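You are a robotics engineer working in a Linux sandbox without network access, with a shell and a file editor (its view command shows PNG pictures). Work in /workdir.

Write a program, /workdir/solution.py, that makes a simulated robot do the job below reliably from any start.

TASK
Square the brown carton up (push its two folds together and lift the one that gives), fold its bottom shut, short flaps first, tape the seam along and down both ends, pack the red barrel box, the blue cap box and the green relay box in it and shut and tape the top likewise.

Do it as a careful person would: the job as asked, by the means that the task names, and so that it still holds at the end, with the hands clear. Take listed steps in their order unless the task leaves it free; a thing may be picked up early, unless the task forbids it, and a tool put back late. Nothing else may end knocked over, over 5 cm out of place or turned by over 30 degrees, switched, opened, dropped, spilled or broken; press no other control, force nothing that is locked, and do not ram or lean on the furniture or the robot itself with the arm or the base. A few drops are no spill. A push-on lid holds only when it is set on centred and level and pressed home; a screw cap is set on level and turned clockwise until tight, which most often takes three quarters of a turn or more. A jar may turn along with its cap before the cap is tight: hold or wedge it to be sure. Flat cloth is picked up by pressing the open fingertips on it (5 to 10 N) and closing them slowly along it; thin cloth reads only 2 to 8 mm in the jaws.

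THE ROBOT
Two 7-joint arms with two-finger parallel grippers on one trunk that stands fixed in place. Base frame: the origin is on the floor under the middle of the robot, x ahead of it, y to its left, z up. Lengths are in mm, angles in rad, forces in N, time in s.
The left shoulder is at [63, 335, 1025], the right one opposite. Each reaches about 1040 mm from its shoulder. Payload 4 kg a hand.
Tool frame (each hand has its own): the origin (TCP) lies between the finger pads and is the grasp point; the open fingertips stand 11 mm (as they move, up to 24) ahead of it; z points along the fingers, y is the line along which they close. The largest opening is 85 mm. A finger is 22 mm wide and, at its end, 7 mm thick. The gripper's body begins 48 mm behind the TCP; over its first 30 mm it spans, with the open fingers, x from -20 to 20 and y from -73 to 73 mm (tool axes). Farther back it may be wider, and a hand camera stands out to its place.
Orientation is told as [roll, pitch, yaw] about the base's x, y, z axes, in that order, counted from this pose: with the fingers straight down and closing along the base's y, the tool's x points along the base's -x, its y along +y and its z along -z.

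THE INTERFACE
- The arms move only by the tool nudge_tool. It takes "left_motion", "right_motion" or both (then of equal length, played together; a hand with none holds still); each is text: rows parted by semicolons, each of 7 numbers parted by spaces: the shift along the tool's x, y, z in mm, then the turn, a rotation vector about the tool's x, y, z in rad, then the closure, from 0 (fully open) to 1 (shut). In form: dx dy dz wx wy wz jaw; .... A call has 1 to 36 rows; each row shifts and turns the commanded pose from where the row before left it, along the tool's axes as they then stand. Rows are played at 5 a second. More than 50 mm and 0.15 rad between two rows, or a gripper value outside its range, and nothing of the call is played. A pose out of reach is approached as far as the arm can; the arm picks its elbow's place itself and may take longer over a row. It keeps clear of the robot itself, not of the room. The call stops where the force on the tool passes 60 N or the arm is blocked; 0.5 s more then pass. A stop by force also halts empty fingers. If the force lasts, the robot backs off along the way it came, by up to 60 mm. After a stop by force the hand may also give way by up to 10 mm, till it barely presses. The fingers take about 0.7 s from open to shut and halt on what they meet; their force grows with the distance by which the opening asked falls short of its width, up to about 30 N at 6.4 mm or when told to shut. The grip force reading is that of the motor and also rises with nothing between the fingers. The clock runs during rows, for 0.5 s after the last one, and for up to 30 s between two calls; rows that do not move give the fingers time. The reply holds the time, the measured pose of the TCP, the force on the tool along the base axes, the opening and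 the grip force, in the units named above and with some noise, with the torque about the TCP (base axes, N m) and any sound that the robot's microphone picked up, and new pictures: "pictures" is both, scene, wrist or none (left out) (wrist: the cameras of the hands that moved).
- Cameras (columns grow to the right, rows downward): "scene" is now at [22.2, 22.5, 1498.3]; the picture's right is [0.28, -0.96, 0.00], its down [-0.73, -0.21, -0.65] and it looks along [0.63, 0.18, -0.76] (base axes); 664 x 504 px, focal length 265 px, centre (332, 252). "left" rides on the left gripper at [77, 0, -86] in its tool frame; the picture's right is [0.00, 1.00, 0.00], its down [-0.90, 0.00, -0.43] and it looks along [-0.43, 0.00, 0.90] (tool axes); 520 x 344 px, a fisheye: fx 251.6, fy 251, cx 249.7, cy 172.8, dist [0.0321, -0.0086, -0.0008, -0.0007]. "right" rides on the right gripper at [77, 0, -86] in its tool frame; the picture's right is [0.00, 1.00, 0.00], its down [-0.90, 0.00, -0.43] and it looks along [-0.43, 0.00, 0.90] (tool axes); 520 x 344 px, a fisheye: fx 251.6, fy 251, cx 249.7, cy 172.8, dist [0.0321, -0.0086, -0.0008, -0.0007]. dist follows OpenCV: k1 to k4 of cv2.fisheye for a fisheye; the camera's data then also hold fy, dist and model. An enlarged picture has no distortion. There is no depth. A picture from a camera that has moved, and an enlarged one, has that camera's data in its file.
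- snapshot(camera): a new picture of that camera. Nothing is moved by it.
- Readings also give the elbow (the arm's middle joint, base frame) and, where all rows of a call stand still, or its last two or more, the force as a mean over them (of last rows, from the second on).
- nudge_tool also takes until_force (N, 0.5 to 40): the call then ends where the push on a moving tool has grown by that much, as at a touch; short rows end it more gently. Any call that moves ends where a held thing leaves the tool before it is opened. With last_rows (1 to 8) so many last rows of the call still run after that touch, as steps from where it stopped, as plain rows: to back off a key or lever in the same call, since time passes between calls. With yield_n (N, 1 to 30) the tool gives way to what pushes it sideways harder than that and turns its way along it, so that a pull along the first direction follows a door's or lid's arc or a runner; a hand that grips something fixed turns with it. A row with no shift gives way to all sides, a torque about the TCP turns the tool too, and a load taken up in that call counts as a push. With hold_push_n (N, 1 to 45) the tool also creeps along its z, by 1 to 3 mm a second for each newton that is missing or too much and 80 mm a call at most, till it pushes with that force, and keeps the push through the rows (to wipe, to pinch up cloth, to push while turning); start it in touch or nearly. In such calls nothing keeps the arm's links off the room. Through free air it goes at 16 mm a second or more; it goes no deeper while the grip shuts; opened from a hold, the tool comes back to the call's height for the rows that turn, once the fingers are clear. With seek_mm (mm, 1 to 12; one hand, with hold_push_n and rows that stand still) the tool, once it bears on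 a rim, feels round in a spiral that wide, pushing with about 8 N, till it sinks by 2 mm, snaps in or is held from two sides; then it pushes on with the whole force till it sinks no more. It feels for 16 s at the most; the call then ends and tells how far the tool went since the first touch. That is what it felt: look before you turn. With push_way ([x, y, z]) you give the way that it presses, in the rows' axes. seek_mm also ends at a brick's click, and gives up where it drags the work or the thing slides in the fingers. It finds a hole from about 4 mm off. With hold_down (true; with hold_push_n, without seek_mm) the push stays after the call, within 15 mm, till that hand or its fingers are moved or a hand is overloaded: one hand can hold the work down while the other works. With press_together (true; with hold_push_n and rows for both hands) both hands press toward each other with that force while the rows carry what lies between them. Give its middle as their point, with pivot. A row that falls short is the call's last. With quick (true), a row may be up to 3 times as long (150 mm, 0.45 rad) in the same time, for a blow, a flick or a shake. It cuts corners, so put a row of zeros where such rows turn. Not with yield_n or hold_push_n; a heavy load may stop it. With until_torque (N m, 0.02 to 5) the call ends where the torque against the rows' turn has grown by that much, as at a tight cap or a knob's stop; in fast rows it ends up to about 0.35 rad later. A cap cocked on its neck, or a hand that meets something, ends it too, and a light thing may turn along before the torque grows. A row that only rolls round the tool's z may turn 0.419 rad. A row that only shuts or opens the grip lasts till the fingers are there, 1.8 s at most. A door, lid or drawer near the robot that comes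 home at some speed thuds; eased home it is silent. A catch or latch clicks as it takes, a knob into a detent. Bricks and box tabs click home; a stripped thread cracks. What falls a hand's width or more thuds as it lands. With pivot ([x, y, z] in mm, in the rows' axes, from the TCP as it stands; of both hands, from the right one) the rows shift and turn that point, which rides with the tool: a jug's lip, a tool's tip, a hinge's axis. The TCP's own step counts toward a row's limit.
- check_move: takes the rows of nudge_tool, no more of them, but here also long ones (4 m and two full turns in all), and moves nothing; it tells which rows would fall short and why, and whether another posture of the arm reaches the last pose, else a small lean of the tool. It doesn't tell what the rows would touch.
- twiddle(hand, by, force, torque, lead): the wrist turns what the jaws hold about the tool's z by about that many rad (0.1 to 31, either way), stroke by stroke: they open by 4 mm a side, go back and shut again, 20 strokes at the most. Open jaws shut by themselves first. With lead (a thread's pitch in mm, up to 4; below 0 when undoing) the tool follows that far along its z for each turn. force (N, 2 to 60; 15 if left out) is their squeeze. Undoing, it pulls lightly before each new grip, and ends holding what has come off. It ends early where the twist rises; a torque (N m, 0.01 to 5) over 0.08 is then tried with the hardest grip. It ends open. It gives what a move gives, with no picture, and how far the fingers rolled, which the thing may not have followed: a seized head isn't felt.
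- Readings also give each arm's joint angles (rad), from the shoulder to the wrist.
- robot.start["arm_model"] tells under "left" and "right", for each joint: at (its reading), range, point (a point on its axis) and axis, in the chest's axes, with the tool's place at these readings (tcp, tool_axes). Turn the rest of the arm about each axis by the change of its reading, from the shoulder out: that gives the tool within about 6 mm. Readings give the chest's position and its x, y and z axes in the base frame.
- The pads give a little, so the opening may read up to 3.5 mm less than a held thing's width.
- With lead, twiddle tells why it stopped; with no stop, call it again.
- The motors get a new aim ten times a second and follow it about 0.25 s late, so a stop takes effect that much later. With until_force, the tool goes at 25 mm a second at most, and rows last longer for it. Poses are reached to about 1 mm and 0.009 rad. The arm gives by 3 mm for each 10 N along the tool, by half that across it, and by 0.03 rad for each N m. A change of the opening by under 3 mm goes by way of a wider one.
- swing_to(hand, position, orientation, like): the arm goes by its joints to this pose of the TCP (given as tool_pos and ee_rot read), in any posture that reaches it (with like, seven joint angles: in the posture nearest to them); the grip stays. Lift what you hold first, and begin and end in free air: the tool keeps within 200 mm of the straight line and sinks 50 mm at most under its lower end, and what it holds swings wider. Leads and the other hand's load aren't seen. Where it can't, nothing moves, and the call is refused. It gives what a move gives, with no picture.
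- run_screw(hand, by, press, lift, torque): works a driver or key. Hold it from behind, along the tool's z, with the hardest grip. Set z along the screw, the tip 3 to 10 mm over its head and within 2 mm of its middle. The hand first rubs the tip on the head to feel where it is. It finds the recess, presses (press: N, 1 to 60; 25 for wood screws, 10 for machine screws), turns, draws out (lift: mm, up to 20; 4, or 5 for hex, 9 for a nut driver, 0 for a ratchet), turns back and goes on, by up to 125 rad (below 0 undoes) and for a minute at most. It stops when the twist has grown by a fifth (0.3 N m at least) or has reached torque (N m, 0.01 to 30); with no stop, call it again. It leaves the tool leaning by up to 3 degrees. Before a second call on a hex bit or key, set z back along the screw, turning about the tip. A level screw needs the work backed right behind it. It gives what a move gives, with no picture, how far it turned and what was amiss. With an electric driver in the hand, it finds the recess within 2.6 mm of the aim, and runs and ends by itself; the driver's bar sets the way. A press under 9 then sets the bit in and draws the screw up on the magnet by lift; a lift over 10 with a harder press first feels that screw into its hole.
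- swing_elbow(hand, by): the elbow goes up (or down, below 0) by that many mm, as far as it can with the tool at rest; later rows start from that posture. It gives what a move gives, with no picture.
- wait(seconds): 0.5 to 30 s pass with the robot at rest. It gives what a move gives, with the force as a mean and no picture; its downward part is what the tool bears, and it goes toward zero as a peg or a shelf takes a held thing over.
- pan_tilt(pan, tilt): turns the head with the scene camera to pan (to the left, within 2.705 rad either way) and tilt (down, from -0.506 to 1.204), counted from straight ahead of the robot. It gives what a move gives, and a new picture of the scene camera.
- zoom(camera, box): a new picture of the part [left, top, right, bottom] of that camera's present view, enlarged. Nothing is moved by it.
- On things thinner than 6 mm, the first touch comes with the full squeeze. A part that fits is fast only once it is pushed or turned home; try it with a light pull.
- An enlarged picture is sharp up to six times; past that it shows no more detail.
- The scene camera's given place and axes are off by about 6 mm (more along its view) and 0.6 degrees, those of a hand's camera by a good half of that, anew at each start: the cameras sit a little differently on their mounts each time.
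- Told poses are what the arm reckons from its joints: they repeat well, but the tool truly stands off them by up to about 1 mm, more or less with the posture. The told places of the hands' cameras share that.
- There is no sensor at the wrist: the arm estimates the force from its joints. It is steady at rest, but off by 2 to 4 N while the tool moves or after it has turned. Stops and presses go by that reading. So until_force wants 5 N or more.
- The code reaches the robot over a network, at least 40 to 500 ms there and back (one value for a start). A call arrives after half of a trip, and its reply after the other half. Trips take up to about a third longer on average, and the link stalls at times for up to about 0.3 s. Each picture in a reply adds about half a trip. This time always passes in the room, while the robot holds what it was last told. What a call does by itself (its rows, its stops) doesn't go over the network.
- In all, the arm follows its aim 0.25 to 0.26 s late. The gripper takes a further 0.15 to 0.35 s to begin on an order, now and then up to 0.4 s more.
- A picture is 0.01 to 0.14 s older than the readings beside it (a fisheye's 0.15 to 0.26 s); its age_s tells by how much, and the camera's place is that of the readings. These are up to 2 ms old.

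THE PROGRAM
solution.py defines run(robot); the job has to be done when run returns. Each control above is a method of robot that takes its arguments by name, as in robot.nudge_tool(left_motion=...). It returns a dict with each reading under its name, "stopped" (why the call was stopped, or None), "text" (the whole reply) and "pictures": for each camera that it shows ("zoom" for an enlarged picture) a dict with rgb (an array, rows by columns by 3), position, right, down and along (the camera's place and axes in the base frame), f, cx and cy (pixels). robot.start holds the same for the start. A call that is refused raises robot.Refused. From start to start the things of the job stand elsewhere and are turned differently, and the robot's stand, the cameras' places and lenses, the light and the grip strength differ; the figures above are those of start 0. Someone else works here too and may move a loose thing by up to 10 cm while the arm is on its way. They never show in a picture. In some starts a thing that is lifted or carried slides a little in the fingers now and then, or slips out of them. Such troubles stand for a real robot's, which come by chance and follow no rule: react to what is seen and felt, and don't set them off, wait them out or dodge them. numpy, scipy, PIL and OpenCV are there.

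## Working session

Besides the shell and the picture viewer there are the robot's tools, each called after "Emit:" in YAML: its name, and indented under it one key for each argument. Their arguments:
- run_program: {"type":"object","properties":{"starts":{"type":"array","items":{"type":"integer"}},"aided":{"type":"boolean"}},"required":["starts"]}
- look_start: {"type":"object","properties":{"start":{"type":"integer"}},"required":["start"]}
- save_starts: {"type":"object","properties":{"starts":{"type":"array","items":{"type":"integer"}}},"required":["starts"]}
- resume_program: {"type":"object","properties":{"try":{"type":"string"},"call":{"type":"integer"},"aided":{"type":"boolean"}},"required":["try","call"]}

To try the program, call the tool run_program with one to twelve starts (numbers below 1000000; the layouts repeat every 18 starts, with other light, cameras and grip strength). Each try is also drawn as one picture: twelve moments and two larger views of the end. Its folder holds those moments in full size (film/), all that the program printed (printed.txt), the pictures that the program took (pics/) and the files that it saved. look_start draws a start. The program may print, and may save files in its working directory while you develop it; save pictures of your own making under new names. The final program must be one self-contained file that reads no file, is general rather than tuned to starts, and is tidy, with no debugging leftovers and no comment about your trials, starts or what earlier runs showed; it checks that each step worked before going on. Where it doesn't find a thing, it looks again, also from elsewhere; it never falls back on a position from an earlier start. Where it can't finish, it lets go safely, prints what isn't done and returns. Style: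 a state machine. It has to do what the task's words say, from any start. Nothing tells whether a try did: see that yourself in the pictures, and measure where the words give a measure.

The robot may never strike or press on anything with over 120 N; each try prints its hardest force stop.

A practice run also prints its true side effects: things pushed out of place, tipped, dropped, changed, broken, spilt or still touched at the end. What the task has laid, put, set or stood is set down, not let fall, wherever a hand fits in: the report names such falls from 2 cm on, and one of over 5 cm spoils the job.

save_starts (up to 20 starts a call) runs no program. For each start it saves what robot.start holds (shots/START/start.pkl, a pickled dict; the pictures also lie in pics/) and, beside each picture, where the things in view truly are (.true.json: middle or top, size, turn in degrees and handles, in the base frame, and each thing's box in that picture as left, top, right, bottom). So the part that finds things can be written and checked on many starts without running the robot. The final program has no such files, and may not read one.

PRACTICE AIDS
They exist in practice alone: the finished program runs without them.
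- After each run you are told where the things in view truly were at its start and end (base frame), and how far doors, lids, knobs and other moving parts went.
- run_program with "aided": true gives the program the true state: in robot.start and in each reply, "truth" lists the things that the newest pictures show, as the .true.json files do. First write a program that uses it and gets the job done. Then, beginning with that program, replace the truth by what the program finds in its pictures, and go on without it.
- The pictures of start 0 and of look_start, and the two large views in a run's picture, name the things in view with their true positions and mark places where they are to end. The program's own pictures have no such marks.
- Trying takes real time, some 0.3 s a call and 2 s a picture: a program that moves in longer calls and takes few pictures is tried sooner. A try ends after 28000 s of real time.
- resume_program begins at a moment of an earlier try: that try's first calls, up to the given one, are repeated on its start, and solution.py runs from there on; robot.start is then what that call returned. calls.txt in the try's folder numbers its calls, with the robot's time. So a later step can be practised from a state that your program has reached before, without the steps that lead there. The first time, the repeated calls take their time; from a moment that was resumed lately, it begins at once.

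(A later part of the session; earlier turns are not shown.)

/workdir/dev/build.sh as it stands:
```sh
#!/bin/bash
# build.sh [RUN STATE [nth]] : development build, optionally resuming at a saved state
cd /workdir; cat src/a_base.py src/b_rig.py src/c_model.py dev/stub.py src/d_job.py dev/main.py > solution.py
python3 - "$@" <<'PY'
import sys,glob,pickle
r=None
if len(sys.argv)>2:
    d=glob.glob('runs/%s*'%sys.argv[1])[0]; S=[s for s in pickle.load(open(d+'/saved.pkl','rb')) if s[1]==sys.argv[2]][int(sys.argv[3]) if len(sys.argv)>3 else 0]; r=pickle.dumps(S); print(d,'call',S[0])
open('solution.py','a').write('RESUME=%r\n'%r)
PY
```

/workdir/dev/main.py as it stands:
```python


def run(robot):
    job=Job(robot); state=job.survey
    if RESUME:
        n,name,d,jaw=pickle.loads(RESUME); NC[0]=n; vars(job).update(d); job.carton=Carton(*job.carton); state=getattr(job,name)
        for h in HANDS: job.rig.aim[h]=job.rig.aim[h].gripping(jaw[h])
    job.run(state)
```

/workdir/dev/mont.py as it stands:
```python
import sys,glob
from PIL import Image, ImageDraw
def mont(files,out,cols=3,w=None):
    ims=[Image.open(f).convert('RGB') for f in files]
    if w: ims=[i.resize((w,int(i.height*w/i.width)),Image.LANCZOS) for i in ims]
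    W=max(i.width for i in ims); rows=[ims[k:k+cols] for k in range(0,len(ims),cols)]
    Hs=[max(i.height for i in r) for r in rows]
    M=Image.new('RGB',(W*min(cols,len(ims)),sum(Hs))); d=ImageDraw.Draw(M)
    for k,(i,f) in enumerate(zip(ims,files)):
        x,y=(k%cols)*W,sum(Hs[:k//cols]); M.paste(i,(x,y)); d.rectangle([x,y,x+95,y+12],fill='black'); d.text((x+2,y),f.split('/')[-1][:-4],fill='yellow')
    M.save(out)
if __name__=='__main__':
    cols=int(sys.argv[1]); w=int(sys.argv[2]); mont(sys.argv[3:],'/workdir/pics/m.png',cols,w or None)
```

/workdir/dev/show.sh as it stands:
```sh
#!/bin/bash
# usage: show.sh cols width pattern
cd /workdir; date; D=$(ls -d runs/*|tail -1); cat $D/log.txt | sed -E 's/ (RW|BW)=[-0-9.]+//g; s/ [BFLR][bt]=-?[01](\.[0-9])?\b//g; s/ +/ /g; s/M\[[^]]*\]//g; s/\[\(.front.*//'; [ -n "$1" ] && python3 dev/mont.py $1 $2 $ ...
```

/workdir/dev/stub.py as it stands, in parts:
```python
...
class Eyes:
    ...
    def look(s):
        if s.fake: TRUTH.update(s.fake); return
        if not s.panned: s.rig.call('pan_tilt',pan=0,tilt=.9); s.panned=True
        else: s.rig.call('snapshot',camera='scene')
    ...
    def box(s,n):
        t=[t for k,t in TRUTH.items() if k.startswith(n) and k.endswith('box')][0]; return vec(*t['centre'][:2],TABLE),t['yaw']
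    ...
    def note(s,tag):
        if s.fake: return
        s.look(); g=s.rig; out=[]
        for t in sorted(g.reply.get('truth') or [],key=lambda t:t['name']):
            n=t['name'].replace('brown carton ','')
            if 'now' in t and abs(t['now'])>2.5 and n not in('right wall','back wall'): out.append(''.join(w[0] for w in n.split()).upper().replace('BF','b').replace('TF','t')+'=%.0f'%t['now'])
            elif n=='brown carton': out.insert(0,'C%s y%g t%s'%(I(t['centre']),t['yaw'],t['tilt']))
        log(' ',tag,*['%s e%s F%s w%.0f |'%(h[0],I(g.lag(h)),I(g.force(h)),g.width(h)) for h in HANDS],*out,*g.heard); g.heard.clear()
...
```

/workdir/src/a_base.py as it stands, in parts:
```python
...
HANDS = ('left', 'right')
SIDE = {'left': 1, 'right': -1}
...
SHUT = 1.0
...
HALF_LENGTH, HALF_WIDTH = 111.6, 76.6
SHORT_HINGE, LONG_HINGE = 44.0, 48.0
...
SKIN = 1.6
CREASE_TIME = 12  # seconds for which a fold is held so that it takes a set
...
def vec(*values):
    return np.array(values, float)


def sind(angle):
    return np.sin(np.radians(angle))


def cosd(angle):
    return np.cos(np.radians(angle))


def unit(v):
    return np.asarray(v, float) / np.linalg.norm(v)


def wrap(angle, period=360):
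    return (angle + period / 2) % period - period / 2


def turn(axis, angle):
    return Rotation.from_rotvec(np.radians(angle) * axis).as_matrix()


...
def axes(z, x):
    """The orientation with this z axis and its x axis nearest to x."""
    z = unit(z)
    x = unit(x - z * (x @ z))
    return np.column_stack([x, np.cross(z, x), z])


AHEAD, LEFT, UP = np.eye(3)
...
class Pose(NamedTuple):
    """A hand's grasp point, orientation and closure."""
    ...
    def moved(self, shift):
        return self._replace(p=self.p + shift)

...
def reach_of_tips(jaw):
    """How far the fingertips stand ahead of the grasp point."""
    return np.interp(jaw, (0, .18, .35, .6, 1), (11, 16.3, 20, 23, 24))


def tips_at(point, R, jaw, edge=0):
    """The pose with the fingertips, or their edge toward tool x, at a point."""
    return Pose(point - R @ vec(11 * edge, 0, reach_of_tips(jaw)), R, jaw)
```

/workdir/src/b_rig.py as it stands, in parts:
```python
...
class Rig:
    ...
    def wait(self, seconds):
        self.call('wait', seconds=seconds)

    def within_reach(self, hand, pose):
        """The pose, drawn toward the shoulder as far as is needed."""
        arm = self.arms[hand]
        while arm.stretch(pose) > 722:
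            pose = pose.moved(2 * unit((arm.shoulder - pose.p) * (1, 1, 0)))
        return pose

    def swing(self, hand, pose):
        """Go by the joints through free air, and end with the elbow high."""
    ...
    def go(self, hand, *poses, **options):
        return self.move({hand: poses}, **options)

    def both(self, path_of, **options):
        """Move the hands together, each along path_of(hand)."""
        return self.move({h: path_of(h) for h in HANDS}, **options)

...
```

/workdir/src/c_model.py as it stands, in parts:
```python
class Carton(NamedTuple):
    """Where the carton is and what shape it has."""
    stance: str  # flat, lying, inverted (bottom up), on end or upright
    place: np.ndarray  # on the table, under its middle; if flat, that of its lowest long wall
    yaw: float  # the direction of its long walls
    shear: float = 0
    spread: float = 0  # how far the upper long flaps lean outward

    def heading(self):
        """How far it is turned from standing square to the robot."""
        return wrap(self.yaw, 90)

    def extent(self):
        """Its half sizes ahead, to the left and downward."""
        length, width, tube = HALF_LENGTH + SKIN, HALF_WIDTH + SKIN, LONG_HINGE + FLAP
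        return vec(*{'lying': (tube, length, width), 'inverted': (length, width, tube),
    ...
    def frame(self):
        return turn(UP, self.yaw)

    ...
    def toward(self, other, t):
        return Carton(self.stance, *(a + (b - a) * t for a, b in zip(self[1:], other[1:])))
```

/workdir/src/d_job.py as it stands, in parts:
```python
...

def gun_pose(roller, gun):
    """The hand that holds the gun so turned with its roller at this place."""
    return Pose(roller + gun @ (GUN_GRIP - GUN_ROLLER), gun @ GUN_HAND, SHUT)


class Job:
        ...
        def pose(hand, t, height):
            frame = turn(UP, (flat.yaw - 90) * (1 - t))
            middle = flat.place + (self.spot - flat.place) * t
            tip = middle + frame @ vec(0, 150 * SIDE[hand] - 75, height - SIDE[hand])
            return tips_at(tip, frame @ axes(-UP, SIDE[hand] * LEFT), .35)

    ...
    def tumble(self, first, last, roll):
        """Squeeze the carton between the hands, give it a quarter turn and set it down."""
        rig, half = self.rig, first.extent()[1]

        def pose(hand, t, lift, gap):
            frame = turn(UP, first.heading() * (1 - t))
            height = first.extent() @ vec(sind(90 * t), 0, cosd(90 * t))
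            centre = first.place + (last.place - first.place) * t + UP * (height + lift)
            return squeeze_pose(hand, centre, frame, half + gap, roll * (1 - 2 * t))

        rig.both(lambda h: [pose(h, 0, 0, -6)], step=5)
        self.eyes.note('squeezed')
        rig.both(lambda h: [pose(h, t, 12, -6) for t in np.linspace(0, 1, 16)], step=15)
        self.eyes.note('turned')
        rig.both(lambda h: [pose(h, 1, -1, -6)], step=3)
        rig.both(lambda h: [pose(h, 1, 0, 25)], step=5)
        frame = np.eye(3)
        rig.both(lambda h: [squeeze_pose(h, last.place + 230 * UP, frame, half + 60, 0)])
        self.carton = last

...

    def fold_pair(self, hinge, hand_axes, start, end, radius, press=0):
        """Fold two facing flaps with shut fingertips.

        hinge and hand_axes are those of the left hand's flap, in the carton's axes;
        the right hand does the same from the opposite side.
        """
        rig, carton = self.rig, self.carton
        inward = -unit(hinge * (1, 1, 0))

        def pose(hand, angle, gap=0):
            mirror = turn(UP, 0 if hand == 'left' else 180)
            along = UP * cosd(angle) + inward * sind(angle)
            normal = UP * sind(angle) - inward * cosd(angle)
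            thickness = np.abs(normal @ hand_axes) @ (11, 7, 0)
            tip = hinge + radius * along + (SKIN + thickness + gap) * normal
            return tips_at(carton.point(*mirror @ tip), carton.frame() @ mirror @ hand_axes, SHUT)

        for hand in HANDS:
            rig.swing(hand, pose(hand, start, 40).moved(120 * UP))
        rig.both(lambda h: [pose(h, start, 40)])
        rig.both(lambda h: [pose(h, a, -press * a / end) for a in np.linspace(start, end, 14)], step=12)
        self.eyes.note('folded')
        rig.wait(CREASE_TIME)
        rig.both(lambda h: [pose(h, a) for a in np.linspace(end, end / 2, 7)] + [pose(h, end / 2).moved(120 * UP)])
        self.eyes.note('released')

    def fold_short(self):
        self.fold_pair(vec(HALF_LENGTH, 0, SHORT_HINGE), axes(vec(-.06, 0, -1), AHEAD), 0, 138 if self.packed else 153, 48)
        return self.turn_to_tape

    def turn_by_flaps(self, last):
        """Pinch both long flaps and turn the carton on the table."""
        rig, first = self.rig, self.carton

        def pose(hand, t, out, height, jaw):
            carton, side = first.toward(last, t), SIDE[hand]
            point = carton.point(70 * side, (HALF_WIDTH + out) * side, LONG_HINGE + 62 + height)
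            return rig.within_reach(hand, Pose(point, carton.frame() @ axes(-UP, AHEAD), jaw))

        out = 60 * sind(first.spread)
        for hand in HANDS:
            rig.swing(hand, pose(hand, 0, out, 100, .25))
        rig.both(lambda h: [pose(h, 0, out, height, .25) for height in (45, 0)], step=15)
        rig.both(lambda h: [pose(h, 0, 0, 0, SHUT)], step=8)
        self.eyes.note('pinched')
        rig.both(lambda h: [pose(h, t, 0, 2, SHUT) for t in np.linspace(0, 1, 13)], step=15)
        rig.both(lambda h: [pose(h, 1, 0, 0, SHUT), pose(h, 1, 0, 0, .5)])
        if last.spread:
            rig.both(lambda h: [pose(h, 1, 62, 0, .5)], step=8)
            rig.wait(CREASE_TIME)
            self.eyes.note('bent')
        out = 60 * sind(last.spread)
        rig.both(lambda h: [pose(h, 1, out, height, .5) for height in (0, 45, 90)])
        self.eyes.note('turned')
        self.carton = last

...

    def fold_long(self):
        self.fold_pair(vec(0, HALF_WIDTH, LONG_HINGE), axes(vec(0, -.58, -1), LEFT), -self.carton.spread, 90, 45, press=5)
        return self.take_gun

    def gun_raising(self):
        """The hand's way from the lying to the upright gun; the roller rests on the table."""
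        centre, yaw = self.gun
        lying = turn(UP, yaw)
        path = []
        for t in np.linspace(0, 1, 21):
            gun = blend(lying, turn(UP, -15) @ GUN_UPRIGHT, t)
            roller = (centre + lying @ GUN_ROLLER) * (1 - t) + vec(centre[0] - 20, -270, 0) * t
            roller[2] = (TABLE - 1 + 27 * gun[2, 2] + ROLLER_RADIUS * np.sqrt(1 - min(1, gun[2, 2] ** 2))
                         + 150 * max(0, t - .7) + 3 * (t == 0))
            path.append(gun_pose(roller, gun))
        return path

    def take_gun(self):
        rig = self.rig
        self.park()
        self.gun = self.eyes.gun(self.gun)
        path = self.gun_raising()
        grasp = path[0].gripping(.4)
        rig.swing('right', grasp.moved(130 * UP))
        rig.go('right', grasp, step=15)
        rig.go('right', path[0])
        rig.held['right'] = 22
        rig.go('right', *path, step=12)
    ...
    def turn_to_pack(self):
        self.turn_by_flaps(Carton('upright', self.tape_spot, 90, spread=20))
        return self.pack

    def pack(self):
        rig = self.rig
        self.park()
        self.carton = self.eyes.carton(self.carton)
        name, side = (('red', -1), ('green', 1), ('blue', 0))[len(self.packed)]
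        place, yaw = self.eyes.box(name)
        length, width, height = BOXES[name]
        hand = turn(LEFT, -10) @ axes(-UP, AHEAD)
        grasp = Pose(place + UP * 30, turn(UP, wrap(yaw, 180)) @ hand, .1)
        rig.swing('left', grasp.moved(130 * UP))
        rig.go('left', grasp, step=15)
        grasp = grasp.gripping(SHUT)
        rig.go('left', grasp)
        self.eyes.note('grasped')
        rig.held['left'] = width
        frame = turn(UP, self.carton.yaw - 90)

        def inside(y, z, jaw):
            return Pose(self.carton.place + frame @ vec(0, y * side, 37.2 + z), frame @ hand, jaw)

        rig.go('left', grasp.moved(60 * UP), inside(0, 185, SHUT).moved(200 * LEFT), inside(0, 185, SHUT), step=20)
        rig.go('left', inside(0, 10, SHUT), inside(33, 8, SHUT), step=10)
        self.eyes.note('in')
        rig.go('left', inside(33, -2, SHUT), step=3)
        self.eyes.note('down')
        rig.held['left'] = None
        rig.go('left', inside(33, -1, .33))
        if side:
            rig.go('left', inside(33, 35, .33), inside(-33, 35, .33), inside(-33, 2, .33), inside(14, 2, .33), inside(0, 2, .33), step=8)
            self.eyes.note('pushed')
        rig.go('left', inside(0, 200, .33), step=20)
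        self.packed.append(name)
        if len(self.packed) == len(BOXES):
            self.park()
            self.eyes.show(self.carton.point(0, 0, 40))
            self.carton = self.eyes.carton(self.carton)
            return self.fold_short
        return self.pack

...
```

Emit:
resume_program:
  try: "037_start3"
  call: 110
  aided: true

```text
start 3: the program crashed; ended at 604 s after 143 calls; force stops 0; side effects: none; picture: runs/039_start3/film.png
truly, at the start (base frame, mm): brown carton middle [538.0, 5.0, 742.0], turned -93.0 degrees; red barrel box middle [413.0, 304.0, 755.0], turned -98.0 degrees; brown carton inside top [496.0, 7.0, 818.0], turned -93.0 degrees; blue cap box middle [616.0, 315.0, 758.0], turned 71.0 degrees; green relay box middle [580.0, 183.0, 756.0], turned -177.0 degrees; brown carton back wall middle [530.0, -145.0, 751.0], turned to 178.0 degrees (shut 90.0, open 0.0); brown carton back top flap middle [617.0, -149.0, 751.0], turned to 0.0 degrees (shut 90.0, open 0.0); brown carton back bottom flap middle [444.0, -141.0, 751.0], turned to 0.0 degrees (shut 90.0, open 0.0); brown carton left wall middle [540.0, 40.0, 748.0], turned to 2.0 degrees (shut 90.0, open 0.0); brown carton front top flap middle [624.0, 1.0, 742.0], turned to 0.0 degrees (shut 90.0, open 0.0); brown carton front bottom flap middle [452.0, 9.0, 742.0], turned to 0.0 degrees (shut 90.0, open 0.0); brown carton left top flap middle [622.0, 36.0, 748.0], turned to 0.0 degrees (shut 90.0, open 0.0); brown carton left bottom flap middle [457.0, 44.0, 748.0], turned to 0.0 degrees (shut 90.0, open 0.0); leaflet middle [857.0, -103.0, 873.0], turned -84.0 degrees; red tape gun middle [559.0, -431.0, 769.0], turned 10.0 degrees
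truly, at the end (base frame, mm): brown carton middle [404.0, -65.0, 790.0], turned 108.0 degrees; red barrel box middle [489.0, -76.0, 762.0], turned -162.0 degrees; blue cap box middle [603.0, 254.0, 758.0], turned 53.0 degrees; green relay box middle [463.0, -2.0, 764.0], turned -162.0 degrees; brown carton front top flap middle [403.0, -65.0, 876.0], turned to -1.3 degrees (shut 90.0, open 0.0); brown carton back top flap middle [550.0, -12.0, 876.0], turned to -1.4 degrees (shut 90.0, open 0.0); brown carton left top flap middle [511.0, -146.0, 872.0], turned to -1.4 degrees (shut 90.0, open 0.0); brown carton right top flap middle [442.0, 69.0, 872.0], turned to -1.1 degrees (shut 90.0, open 0.0); brown carton back wall middle [549.0, -12.0, 790.0], turned to 92.1 degrees (shut 90.0, open 0.0); brown carton left wall middle [511.0, -145.0, 790.0], turned to 87.9 degrees (shut 90.0, open 0.0); brown carton right wall middle [442.0, 68.0, 790.0], turned to 87.9 degrees (shut 90.0, open 0.0); brown carton front bottom flap middle [440.0, -53.0, 742.0], turned to 90.1 degrees (shut 90.0, open 0.0); brown carton back bottom flap middle [512.0, -24.0, 742.0], turned to 90.0 degrees (shut 90.0, open 0.0); brown carton left bottom flap middle [498.0, -109.0, 746.0], turned to 89.8 degrees (shut 90.0, open 0.0); brown carton right bottom flap middle [455.0, 32.0, 746.0], turned to 89.8 degrees (shut 90.0, open 0.0); red tape gun middle [559.0, -431.0, 769.0], turned 9.0 degrees
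truly, parts that move: brown carton back wall turns from 90 (shut) to 0 (open) degrees: 178 at the start, 92.1 to 178 on the way, 92.1 at the end; brown carton back top flap turns from 90 (shut) to 0 (open) degrees: 0 at the start, -7.3 to 2.1 on the way, -1.4 at the end; brown carton back bottom flap turns from 90 (shut) to 0 (open) degrees: 0 at the start, 0 to 90.4 on the way, 90 at the end; brown carton left wall turns from 90 (shut) to 0 (open) degrees: 2 at the start, 2 to 87.9 on the way, 87.9 at the end; brown carton front top flap turns from 90 (shut) to 0 (open) degrees: 0 at the start, -7.1 to 1.3 on the way, -1.3 at the end; brown carton front bottom flap turns from 90 (shut) to 0 (open) degrees: 0 at the start, 0 to 90.4 on the way, 90.1 at the end; brown carton left top flap turns from 90 (shut) to 0 (open) degrees: 0 at the start, -12 to 0 on the way, -1.4 at the end; brown carton left bottom flap turns from 90 (shut) to 0 (open) degrees: 0 at the start, 0 to 90.4 on the way, 89.8 at the end
Traceback (most recent call last):
  File "solution.py", line 773, in run
    job.run(state)
    ~~~~~~~^^^^^^^
  File "solution.py", line 765, in run
    state = state()
  File "solution.py", line 743, in pack
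    rig.go('left', grasp.moved(60 * UP), inside(0, 185, SHUT).moved(200 * LEFT), inside(0, 185, SHUT), step=20)
    ~~~~~~^^^^^^^^^^^^^^^^^^^^^^^^^^^^^^^^^^^^^^^^^^^^^^^^^^^^^^^^^^^^^^^^^^^^^^^^^^^^^^^^^^^^^^^^^^^^^^^^^^^^^
  File "solution.py", line 236, in go
    return self.move({hand: poses}, **options)
           ~~~~~~~~~^^^^^^^^^^^^^^^^^^^^^^^^^^
  File "solution.py", line 263, in move
    self.check_loads()
    ~~~~~~~~~~~~~~~~^^
  File "solution.py", line 276, in check_loads
    raise Trouble(f'the load slipped out of the {hand} hand')
<run_path>.Trouble: the load slipped out of the left hand
```

```bash
cd /workdir && dev/show.sh
```

```text
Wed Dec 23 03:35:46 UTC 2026
== tape call 110 t=289
seen inverted [ 1.5 -5.5 0. ] yaw 5.4 shear 2.0
 held l e1,-1,9 F6,-2,13 w61 | r e-0,0,0 F0,1,-4 w22 | C477,19,864 y-175 t90 Bb=90 Fb=90 Lb=90 LW=88 Rb=91
 far l e-0,-1,9 F4,-4,13 w61 | r e2,-2,2 F10,-1,-2 w22 | C476,19,864 y-174 t90 Bb=90 Fb=90 Lb=90 Rb=91 rip
 far top l e-3,-2,9 F-0,-3,14 w62 | r e2,-1,1 F8,1,-7 w22 | C474,19,866 y-174 t90 Bb=90 Fb=90 Lb=90 LW=88 Rb=91 rip rip
 half l e0,-2,9 F5,-3,12 w61 | r e-2,0,5 F2,1,5 w22 | C476,19,864 y-174 t90 Bb=90 Fb=90 Lb=90 LW=88 Rb=91 rip rip rip
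 STOP stopped in row 3 (left hand): the held thing left the tool; 
 near top l e-0,-1,11 F4,-2,14 w0 | r e-0,1,5 F3,0,8 w22 | C476,19,864 y-174 t90 Bb=90 Fb=90 Lb=90 LW=88 Rb=91 rip rip rip
 near l e4,-1,11 F8,-2,13 w0 | r e-4,1,1 F-6,0,0 w22 | C479,17,864 y-172 t90 Bb=90 Fb=90 Lb=90 LW=88 Rb=91 rip rip
 cut -37 l e4,-0,11 F8,-1,13 w0 | r e-1,0,0 F-1,-0,-2 w22 | C479,17,864 y-172 t90 Bb=90 Fb=90 Lb=90 LW=88 Rb=91 snap
== lay_gun_down call 150 t=375
seen inverted [1. 1. 0.] yaw 7.5 shear 1.9
== turn_over call 162 t=401
 squeezed l e1,6,0 F1,10,-2 w70 | r e2,-6,0 F2,-11,1 w71 | C477,19,864 y-173 t90 Bb=90 Fb=90 Lb=90 LW=88 Rb=91
 turned l e2,6,-1 F6,7,-3 w70 | r e1,-6,0 F1,-8,2 w70 | C492,24,867 y-76 t89 Bb=90 Fb=90 Lb=90 LW=88 Rb=90
 STOP stopped in row 4 (right hand): the held thing left the tool;
== turn_over call 176 t=429
 squeezed l e1,5,0 F1,8,-2 w71 | r e2,-7,0 F5,-11,2 w70 | C490,23,854 y-94 t88 Bb=90 Fb=90 Lb=90 LW=88 Rb=90
 turned l e0,6,-1 F4,6,-3 w70 | r e1,-6,-0 F2,-7,2 w70 | C490,24,799 y-2 t89 Bb=90 Fb=90 Lb=90 LW=88 Rb=90
seen upright [-1. 0. 0.] yaw -1.5 shear -2.3
== turn_to_pack call 187 t=449
 pinched l e0,0,-0 F6,-3,-2 w4 | r e0,0,0 F3,1,3 w4 | C488,24,790 y-2 t90 Bb=90 Fb=90 Lb=90 LW=88 Rb=90
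 bent l e3,-2,2 F12,-7,-3 w44 | r e-4,4,-1 F-6,6,2 w44 | C409,-86,792 y114 t91 Bb=90 Bt=-7 Fb=90 Ft=-7 Lb=90 Lt=-12 LW=88 Rb=90 Rt=-12
 turned l e-1,-0,0 F4,-2,-3 w43 | r e1,-0,0 F2,0,0 w43 | C408,-80,790 y108 t90 Bb=90 Fb=90 Lb=90 LW=88 Rb=90
== pack call 201 t=486
seen upright [ 0. -0.5 0. ] yaw 108.2 shear -2.0
 grasped l e0,-0,0 F4,-4,-1 w44 | r e0,0,-0 F4,1,3 w85 | C408,-80,790 y108 t90 Bb=90 Fb=90 Lb=90 LW=88 Rb=90
 in l e-1,-0,-1 F5,-4,-3 w44 | r e0,0,-0 F2,1,4 w85 | C408,-80,790 y108 t90 Bb=90 Fb=90 Lb=90 LW=88 Rb=90
 down l e-0,-0,2 F4,-2,1 w44 | r e-0,0,-0 F2,0,3 w85 | C408,-80,790 y108 t90 Bb=90 Fb=90 Lb=90 LW=88 Rb=90
 pushed l e1,-1,2 F6,-2,0 w59 | r e-0,0,-0 F3,0,3 w85 | C416,-106,790 y108 t90 Bb=90 Fb=90 Lb=90 LW=88 Rb=90
== pack call 222 t=539
seen upright [ 8.5 -25.5 0. ] yaw 108.5 shear -1.9
 grasped l e0,0,0 F5,-4,-2 w46 | r e0,0,-0 F4,1,3 w85 | C416,-106,790 y108 t90 Bb=90 Fb=90 Lb=90 LW=88 Rb=90
 in l e-1,0,0 F6,-4,-3 w46 | r e0,0,-0 F2,0,2 w85 | C419,-111,790 y108 t90 Bb=90 Fb=90 Lb=90 LW=88 Rb=90
 down l e-0,-0,2 F5,-4,2 w46 | r e-0,0,-0 F2,0,2 w85 | C419,-111,790 y108 t90 Bb=90 Fb=90 Lb=90 LW=88 Rb=90
 pushed l e2,1,4 F4,0,6 w61 | r e-0,0,-0 F3,1,3 w85 | C404,-63,790 y108 t90 Bb=90 Fb=90 Lb=90 LW=88 Rb=90
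 STOP stopped in row 3 (left hand): the held thing left the tool; 
== pack call 242 t=579
seen upright [-12. 40.5 0. ] yaw 107.9 shear -2.1
 grasped l e-0,0,1 F5,-3,-2 w0 | r e0,0,-0 F4,1,4 w85 | C404,-65,790 y108 t90 Bb=90 Fb=90 Lb=90 LW=88 Rb=90
```

View /workdir/runs/039_start3/film.png

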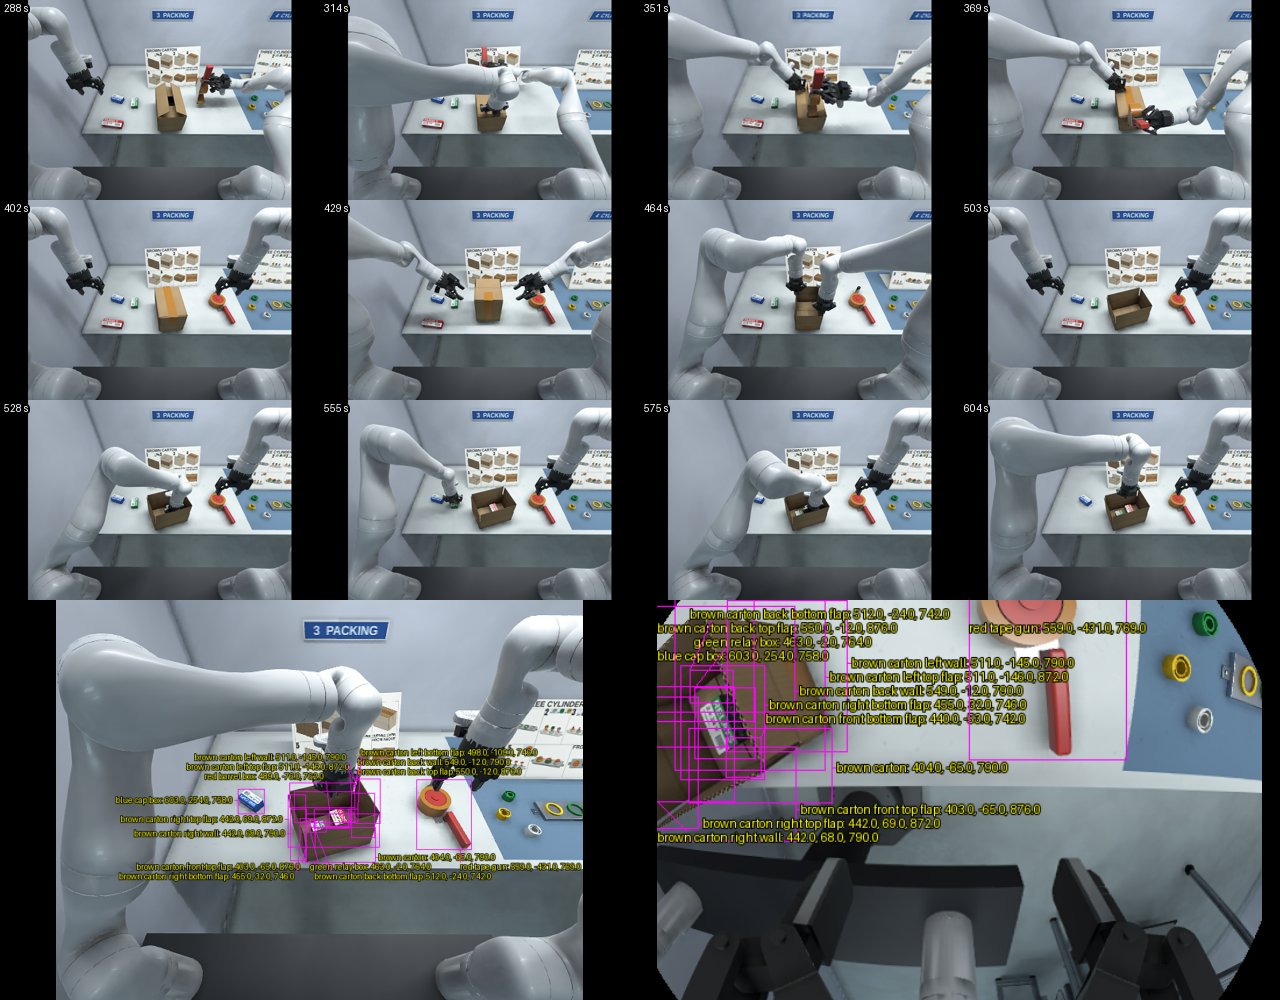

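```bash
cd /workdir && ls runs/039_start3/pics/*.png | tr '\n' ' ' | sed 's#runs/039_start3/pics/##g'; python3 dev/mont.py 1 664 runs/039_start3/pics/*zoom*.png
```

```text
141_scene.png 146_scene.png 152_scene.png 154_scene.png 158_scene.png 170_scene.png 174_scene.png 179_scene.png 192_scene.png 193_scene.png 194_zoom.png 201_scene.png 203_scene.png 208_scene.png 213_scene.png 215_scene.png 219_scene.png 226_scene.png 231_scene.png 233_scene.png 240_scene.png 245_scene.png 248_scene.png 250_scene.png 253_scene.png 259_scene.png 264_scene.png 267_scene.png 269_scene.png 272_scene.png 279_scene.png 284_scene.png 
```

View /workdir/pics/m.png

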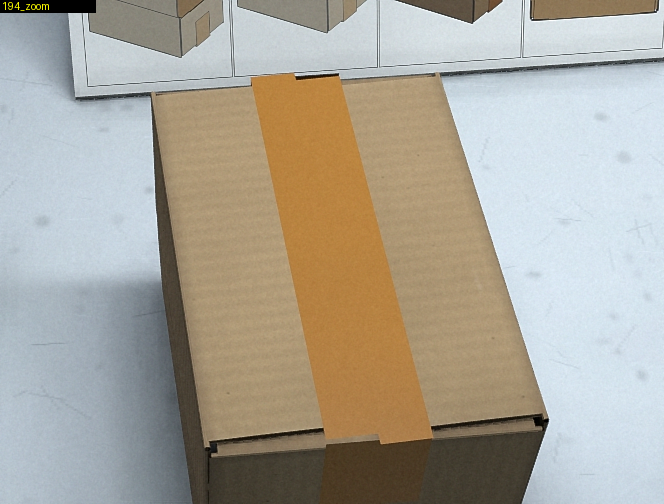

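```bash
cd /workdir
python3 - <<'E'
p='/workdir/src/d_job.py'; s=open(p).read()
a=s.index("        def pose(hand, t, out, height, jaw):"); b=s.index("        self.eyes.note('turned')\n        self.carton = last\n\n    def turn_to_tape")
s=s[:a]+'''        def pose(hand, t, height, jaw):
            carton, side = first.toward(last, t), SIDE[hand]
            point = carton.point(70 * side, HALF_WIDTH * side, LONG_HINGE + 62 + height)
            return rig.within_reach(hand, Pose(point, carton.frame() @ axes(-UP, AHEAD), jaw))

        for hand in HANDS:
            rig.swing(hand, pose(hand, 0, 100, .25))
        rig.both(lambda h: [pose(h, 0, height, .25) for height in (45, 0)], step=15)
        rig.both(lambda h: [pose(h, 0, 0, SHUT)])
        self.eyes.note('pinched')
        rig.both(lambda h: [pose(h, t, 2, SHUT) for t in np.linspace(0, 1, 13)], step=15)
        rig.both(lambda h: [pose(h, 1, 0, SHUT), pose(h, 1, 0, .5)])
        rig.both(lambda h: [pose(h, 1, height, .5) for height in (45, 90)])
'''+s[b:]
s=s.replace(", 90, spread=20)",", 90)").replace("-self.carton.spread, 90","0, 90")
a=s.index("        rig.go('left', inside(0, 10, SHUT), inside(33"); b=s.index("        self.packed.append(name)")
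s=s[:a]+'''        rig.go('left', inside(30, 120, SHUT), inside(36, 8, SHUT), step=10)
        self.eyes.note('in')
        rig.go('left', inside(36, -2, SHUT), step=3)
        self.eyes.note('down')
        rig.held['left'] = None
        rig.go('left', inside(36, -1, .33))
        rig.go('left', inside(36, 35, .33), inside(0, 45, .33), step=10)
        if len(self.packed) == 1:
            rig.go('left', inside(0, 45, .95))
            rig.go('left', inside(0, 4, .95), step=6)
            rig.go('left', *(inside(0, reach_of_tips(jaw) - 20, jaw) for jaw in np.linspace(.8, 0, 9)))
            self.eyes.note('pushed')
            rig.go('left', inside(0, 0, .33))
        rig.go('left', inside(0, 200, .33), step=20)
'''+s[b:]
s=s.replace("""        rig.swing('left', grasp.moved(130 * UP))
        rig.go('left', grasp, step=15)
        grasp = grasp""","""        rig.swing('left', grasp.moved(130 * UP))
        rig.go('left', grasp.moved(70 * UP))
        self.eyes.look()
        place, yaw = self.eyes.box(name)
        grasp = Pose(place + UP * 30, turn(UP, wrap(yaw, 180)) @ hand, .1)
        rig.go('left', grasp.moved(70 * UP), grasp, step=15)
        grasp = grasp""")
open(p,'w').write(s)
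p='/workdir/src/c_model.py'; s=open(p).read()
s=s.replace("    spread: float = 0  # how far the upper long flaps lean outward\n","")
open(p,'w').write(s)
p='/workdir/dev/main.py'; s=open(p).read()
s=s.replace("Carton(*job.carton)","Carton(*job.carton[:4])")
open(p,'w').write(s)
E
dev/build.sh 039 turn_to_pack
```

```text
runs/039_start3 call 187
```

Emit:
resume_program:
  try: "039_start3"
  call: 187
  aided: true

```text
start 3: the program crashed; ended at 691 s after 114 calls; force stops 1, the hardest at 72 N; side effects: w carton back top is still touched; w carton front top is still touched; picture: runs/040_start3/film.png
truly, at the start (base frame, mm): brown carton middle [538.0, 5.0, 742.0], turned -93.0 degrees; red barrel box middle [413.0, 304.0, 755.0], turned -98.0 degrees; brown carton inside top [496.0, 7.0, 818.0], turned -93.0 degrees; blue cap box middle [616.0, 315.0, 758.0], turned 71.0 degrees; green relay box middle [580.0, 183.0, 756.0], turned -177.0 degrees; brown carton back wall middle [530.0, -145.0, 751.0], turned to 178.0 degrees (shut 90.0, open 0.0); brown carton back top flap middle [617.0, -149.0, 751.0], turned to 0.0 degrees (shut 90.0, open 0.0); brown carton back bottom flap middle [444.0, -141.0, 751.0], turned to 0.0 degrees (shut 90.0, open 0.0); brown carton left wall middle [540.0, 40.0, 748.0], turned to 2.0 degrees (shut 90.0, open 0.0); brown carton front top flap middle [624.0, 1.0, 742.0], turned to 0.0 degrees (shut 90.0, open 0.0); brown carton front bottom flap middle [452.0, 9.0, 742.0], turned to 0.0 degrees (shut 90.0, open 0.0); brown carton left top flap middle [622.0, 36.0, 748.0], turned to 0.0 degrees (shut 90.0, open 0.0); brown carton left bottom flap middle [457.0, 44.0, 748.0], turned to 0.0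 degrees (shut 90.0, open 0.0); leaflet middle [857.0, -103.0, 873.0], turned -84.0 degrees; red tape gun middle [559.0, -431.0, 769.0], turned 10.0 degrees
truly, at the end (base frame, mm): brown carton middle [479.0, 23.0, 790.0], turned 5.0 degrees; red barrel box middle [407.0, -60.0, 762.0], turned 95.0 degrees; blue cap box middle [489.0, -53.0, 762.0], turned -85.0 degrees; green relay box middle [565.0, -43.0, 764.0], turned 92.0 degrees; brown carton front top flap middle [480.0, 11.0, 874.0], turned to 19.4 degrees (shut 90.0, open 0.0); brown carton back top flap middle [492.0, -117.0, 874.0], turned to 19.2 degrees (shut 90.0, open 0.0); brown carton back wall middle [493.0, -130.0, 790.0], turned to 90.1 degrees (shut 90.0, open 0.0); brown carton left top flap middle [412.0, -60.0, 840.0], turned to 81.5 degrees (shut 90.0, open 0.0); brown carton right top flap middle [560.0, -47.0, 840.0], turned to 81.4 degrees (shut 90.0, open 0.0); brown carton front bottom flap middle [483.0, -15.0, 742.0], turned to 90.1 degrees (shut 90.0, open 0.0); brown carton back bottom flap middle [489.0, -92.0, 742.0], turned to 90.0 degrees (shut 90.0, open 0.0); brown carton left wall middle [375.0, -63.0, 790.0], turned to 89.9 degrees (shut 90.0, open 0.0); brown carton right wall middle [597.0, -44.0, 790.0], turned to 89.9 degrees (shut 90.0, open 0.0); brown carton left bottom flap middle [413.0, -60.0, 745.0], turned to 89.8 degrees (shut 90.0, open 0.0); brown carton right bottom flap middle [559.0, -47.0, 745.0], turned to 89.8 degrees (shut 90.0, open 0.0); red tape gun middle [559.0, -431.0, 769.0], turned 9.0 degrees
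truly, parts that move: brown carton back wall turns from 90 (shut) to 0 (open) degrees: 178 at the start, 90.1 to 178 on the way, 90.1 at the end; brown carton back top flap turns from 90 (shut) to 0 (open) degrees: 0 at the start, -1.5 to 19.2 on the way, 19.2 at the end; brown carton back bottom flap turns from 90 (shut) to 0 (open) degrees: 0 at the start, 0 to 90.4 on the way, 90 at the end; brown carton left wall turns from 90 (shut) to 0 (open) degrees: 2 at the start, 2 to 89.9 on the way, 89.9 at the end; brown carton front top flap turns from 90 (shut) to 0 (open) degrees: 0 at the start, -0.8 to 19.4 on the way, 19.4 at the end; brown carton front bottom flap turns from 90 (shut) to 0 (open) degrees: 0 at the start, 0 to 90.4 on the way, 90.1 at the end; brown carton left top flap turns from 90 (shut) to 0 (open) degrees: 0 at the start, 0 to 134 on the way, 81.5 at the end; brown carton left bottom flap turns from 90 (shut) to 0 (open) degrees: 0 at the start, 0 to 90.4 on the way, 89.8 at the end
Traceback (most recent call last):
  File "solution.py", line 774, in run
    job.run(state)
    ~~~~~~~^^^^^^^
  File "solution.py", line 766, in run
    state = state()
  File "solution.py", line 617, in fold_long
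    self.fold_pair(vec(0, HALF_WIDTH, LONG_HINGE), axes(vec(0, -.58, -1), LEFT), 0, 90, 45, press=5)
    ~~~~~~~~~~~~~~^^^^^^^^^^^^^^^^^^^^^^^^^^^^^^^^^^^^^^^^^^^^^^^^^^^^^^^^^^^^^^^^^^^^^^^^^^^^^^^^^^
  File "solution.py", line 581, in fold_pair
    rig.both(lambda h: [pose(h, a, -press * a / end) for a in np.linspace(start, end, 14)], step=12)
    ~~~~~~~~^^^^^^^^^^^^^^^^^^^^^^^^^^^^^^^^^^^^^^^^^^^^^^^^^^^^^^^^^^^^^^^^^^^^^^^^^^^^^^^^^^^^^^^^
  File "solution.py", line 240, in both
    return self.move({h: path_of(h) for h in HANDS}, **options)
           ~~~~~~~~~^^^^^^^^^^^^^^^^^^^^^^^^^^^^^^^^^^^^^^^^^^^
  File "solution.py", line 257, in move
    raise Trouble(stopped)
<run_path>.Trouble: stopped in row 14 (left hand): the force on the tool passed its limit at 72 N (the readings are from after the stop); the commanded pose is now the measured one
```

```bash
cd /workdir && dev/show.sh | sed -E 's/ [BFLR]b=9[01]//g'
```

```text
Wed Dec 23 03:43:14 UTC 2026
== turn_to_pack call 187 t=449
 pinched l e-0,0,-0 F7,-3,-2 w4 | r e-0,-0,-0 F3,1,3 w4 | C488,24,790 y-2 t90 LW=88
 turned l e-1,-0,1 F4,-3,-2 w43 | r e-1,1,0 F3,1,1 w43 | C402,-56,790 y90 t90 LW=88
== pack call 198 t=471
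seen upright [-1. 0. 0.] yaw 90.5 shear -1.7
 grasped l e-0,0,0 F5,-4,-2 w44 | r e-0,0,-0 F2,-0,3 w85 | C402,-56,790 y90 t90 LW=88
 in l e1,-1,-0 F6,-4,-4 w44 | r e-0,0,-0 F4,1,3 w85 | C404,-57,790 y91 t90 LW=88
 down l e1,-1,2 F5,-3,3 w44 | r e-0,0,-0 F3,0,3 w85 | C404,-57,790 y91 t90 LW=88
== pack call 220 t=520
seen upright [ 1.5 -0.5 0. ] yaw 90.8 shear -1.8
 grasped l e0,-0,-0 F6,-3,-3 w46 | r e-0,0,-0 F3,1,3 w85 | C404,-57,790 y91 t90 LW=88
 in l e1,0,-1 F6,-3,-2 w46 | r e-0,0,-0 F3,1,2 w85 | C404,-56,790 y90 t90 LW=88
 down l e2,-0,2 F4,-3,3 w46 | r e-0,0,-0 F2,1,2 w85 | C405,-56,790 y90 t90 LW=88
 pushed l e1,0,-1 F5,-2,-1 w85 | r e-0,0,-0 F2,1,2 w85 | C405,-56,790 y90 t90 LW=88
== pack call 245 t=564
seen upright [1.5 0.5 0. ] yaw 90.0 shear -2.2
 grasped l e-0,0,0 F4,-3,-2 w44 | r e-0,0,-0 F4,1,3 w85 | C405,-56,790 y90 t90 LW=88
 in l e0,-0,0 F6,-4,-3 w44 | r e-0,0,-0 F3,0,2 w85 | C405,-56,790 y90 t90 LW=88
 down l e0,-0,-0 F5,-3,-2 w44 | r e-0,0,-0 F2,0,3 w85 | C405,-56,790 y90 t90 LW=88
seen upright [0. 0. 0.] yaw 90.0 shear -2.2
== fold_short call 272 t=608
 folded l e0,-3,3 F4,-4,1 w0 | r e0,3,2 F3,1,7 w0 | C405,-56,790 y90 t90 Lt=134 LW=88 Rt=133
 released l e-0,0,1 F5,-3,-2 w0 | r e-0,-0,0 F3,1,2 w0 | C405,-56,790 y90 t90 Lt=81 LW=88 Rt=81
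== turn_to_tape call 282 t=647
 pinched l e-0,1,-0 F4,-2,-1 w4 | r e0,-0,0 F3,-1,2 w4 | C405,-56,790 y90 t90 Lt=81 LW=88 Rt=81
 turned l e-0,0,1 F5,-2,-2 w43 | r e-0,-0,0 F2,1,4 w43 | C473,24,790 y3 t90 Lt=81 LW=88 Rt=81
== fold_long call 295 t=675
 STOP stopped in row 14 (left hand): the force on the tool passed 
```

```bash
cd /workdir
python3 - <<'E'
p='/workdir/src/d_job.py'; s=open(p).read()
a=s.index("    def fold_pair(self"); b=s.index("    def turn_by_flaps(self")
s=s[:a]+'''    def fold_short(self):
        """Fold the short flaps well past shut, so that they spring back no higher than level."""
        rig, carton = self.rig, self.carton
        end = 130 if self.packed else 153
        for hand in HANDS:
            rig.swing(hand, on_flap(carton, 'short', hand, 0, 30).moved(120 * UP))
        rig.both(lambda h: [on_flap(carton, 'short', h, 0, 30)])
        rig.both(lambda h: [on_flap(carton, 'short', h, a) for a in np.linspace(0, end, 14)], step=12)
        self.eyes.note('folded')
        self.release_flaps('short', end)
        return self.turn_to_tape

    def release_flaps(self, kind, angle):
        rig, carton = self.rig, self.carton
        rig.wait(CREASE_TIME)
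        rig.both(lambda h: [on_flap(carton, kind, h, a) for a in np.linspace(angle, angle / 2, 7)])
        rig.both(lambda h: [rig.aim[h].moved(80 * UP)])
        self.eyes.note('released')

'''+s[b:]
a=s.index("    def fold_long(self"); b=s.index("    def gun_raising(self")
s=s[:a]+'''    def fold_long(self):
        rig, carton = self.rig, self.carton

        def pose(hand, angle, gap=0):
            return on_flap(carton, 'long', hand, angle, gap)

        rig.swing('right', pose('right', 0, 30).moved(100 * UP))
        rig.go('right', pose('right', 0, 30))
        begun = 60 if self.packed else 0
        if begun:
            # The boxes keep the short flaps from taking a full set, and they would jam the long ones.
            hold = tips_at(carton.point(0, 40, SHORT_HINGE - 6), carton.frame() @ axes(-UP, LEFT), 0)
            rig.swing('left', hold.moved(150 * UP))
            rig.go('left', hold, step=15)
            self.eyes.note('hold')
            rig.go('right', *(pose('right', a) for a in np.linspace(0, begun, 9)), step=3)
            self.eyes.note('begun')
            rig.go('left', hold.moved(130 * UP), step=15)
        rig.swing('left', pose('left', 0, 30).moved(100 * UP))
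        rig.go('left', pose('left', 0, 30), *(pose('left', a) for a in np.linspace(0, begun, 9)), step=12)
        self.eyes.note('both')
        rig.both(lambda h: [pose(h, a, -a / 18) for a in np.linspace(begun, 90, 12)], step=12)
        self.eyes.note('folded')
        self.release_flaps('long', 90)
        return self.take_gun

'''+s[b:]
s=s.replace('''def gun_pose(roller, gun):''','''def on_flap(carton, kind, hand, angle, gap=0):
    """Shut fingertips on the outside of the upper flap on the hand's side."""
    if kind == 'short':
        hinge, R, radius = vec(HALF_LENGTH, 0, SHORT_HINGE), axes(vec(-.06, 0, -1), AHEAD), 48
    else:
        hinge, R = vec(0, HALF_WIDTH, LONG_HINGE), axes(vec(0, -.2 - angle / 240, -1), LEFT)
        radius = np.interp(angle, (45, 90), (57, 45))
    inward = -unit(hinge * (1, 1, 0))
    along, normal = UP * cosd(angle) + inward * sind(angle), UP * sind(angle) - inward * cosd(angle)
    tip = hinge + radius * along + (SKIN + 11 * abs(normal @ R[:, 0]) + gap) * normal
    mirror = turn(UP, 0 if hand == 'left' else 180)
    return tips_at(carton.point(*mirror @ tip), carton.frame() @ mirror @ R, SHUT)


def gun_pose(roller, gun):''')
open(p,'w').write(s)
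E
python3 dev/sim.py 3 10; dev/build.sh 040 fold_short
```

```text
3 n288/8  near=10(tape:298) lim6r=0(lay_gun_down:313) gap=3(tape:293) leaf=5(tape:284)
10 n89/4 FAIL take_gun a pose is out of reach of the right arm line [263] lim6r=0(take_gun:263)
runs/040_start3 call 272
```

Emit:
resume_program:
  try: "040_start3"
  call: 272
  aided: true

```text
start 3: the program ran to its end; ended at 878 s after 107 calls; force stops 0; side effects: none; picture: runs/041_start3/film.png
truly, at the start (base frame, mm): brown carton middle [538.0, 5.0, 742.0], turned -93.0 degrees; red barrel box middle [413.0, 304.0, 755.0], turned -98.0 degrees; brown carton inside top [496.0, 7.0, 818.0], turned -93.0 degrees; blue cap box middle [616.0, 315.0, 758.0], turned 71.0 degrees; green relay box middle [580.0, 183.0, 756.0], turned -177.0 degrees; brown carton back wall middle [530.0, -145.0, 751.0], turned to 178.0 degrees (shut 90.0, open 0.0); brown carton back top flap middle [617.0, -149.0, 751.0], turned to 0.0 degrees (shut 90.0, open 0.0); brown carton back bottom flap middle [444.0, -141.0, 751.0], turned to 0.0 degrees (shut 90.0, open 0.0); brown carton left wall middle [540.0, 40.0, 748.0], turned to 2.0 degrees (shut 90.0, open 0.0); brown carton front top flap middle [624.0, 1.0, 742.0], turned to 0.0 degrees (shut 90.0, open 0.0); brown carton front bottom flap middle [452.0, 9.0, 742.0], turned to 0.0 degrees (shut 90.0, open 0.0); brown carton left top flap middle [622.0, 36.0, 748.0], turned to 0.0 degrees (shut 90.0, open 0.0); brown carton left bottom flap middle [457.0, 44.0, 748.0], turned to 0.0 degrees (shut 90.0, open 0.0); leaflet middle [857.0, -103.0, 873.0], turned -84.0 degrees; red tape gun middle [559.0, -431.0, 769.0], turned 10.0 degrees
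truly, at the end (base frame, mm): brown carton middle [364.0, 194.0, 790.0], turned 8.0 degrees; brown carton inside top [374.0, 118.0, 748.0], turned 8.0 degrees; blue cap box middle [376.0, 118.0, 762.0], turned -83.0 degrees; green relay box middle [455.0, 131.0, 764.0], turned 97.0 degrees; brown carton front top flap middle [363.0, 195.0, 876.0], turned to -1.3 degrees (shut 90.0, open 0.0); brown carton right top flap middle [455.0, 128.0, 853.0], turned to 61.0 degrees (shut 90.0, open 0.0); brown carton left top flap middle [302.0, 110.0, 844.0], turned to 75.3 degrees (shut 90.0, open 0.0); brown carton right wall middle [488.0, 133.0, 790.0], turned to 87.7 degrees (shut 90.0, open 0.0); red tape gun middle [560.0, -430.0, 769.0], turned 9.0 degrees; brown carton back top flap middle [390.0, 44.0, 877.0], turned to 1.3 degrees (shut 90.0, open 0.0); brown carton front bottom flap middle [369.0, 156.0, 742.0], turned to 89.9 degrees (shut 90.0, open 0.0); brown carton right bottom flap middle [450.0, 127.0, 746.0], turned to 89.7 degrees (shut 90.0, open 0.0); brown carton left wall middle [266.0, 103.0, 790.0], turned to 87.7 degrees (shut 90.0, open 0.0); brown carton back wall middle [390.0, 42.0, 790.0], turned to 92.3 degrees (shut 90.0, open 0.0); brown carton back bottom flap middle [385.0, 80.0, 742.0], turned to 89.9 degrees (shut 90.0, open 0.0)
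truly, parts that move: brown carton back wall turns from 90 (shut) to 0 (open) degrees: 178 at the start, 92.3 to 178 on the way, 92.3 at the end; brown carton back top flap turns from 90 (shut) to 0 (open) degrees: 0 at the start, -3.4 to 5.4 on the way, 1.3 at the end; brown carton back bottom flap turns from 90 (shut) to 0 (open) degrees: 0 at the start, 0 to 90.1 on the way, 89.9 at the end; brown carton left wall turns from 90 (shut) to 0 (open) degrees: 2 at the start, 2 to 87.7 on the way, 87.7 at the end; brown carton front top flap turns from 90 (shut) to 0 (open) degrees: 0 at the start, -1.5 to 1 on the way, -1.3 at the end; brown carton front bottom flap turns from 90 (shut) to 0 (open) degrees: 0 at the start, 0 to 90.3 on the way, 89.9 at the end; brown carton left top flap turns from 90 (shut) to 0 (open) degrees: 0 at the start, 0 to 125.7 on the way, 75.3 at the end; brown carton left bottom flap turns from 90 (shut) to 0 (open) degrees: 0 at the start, 0 to 89.9 on the way, 89.8 at the end
```

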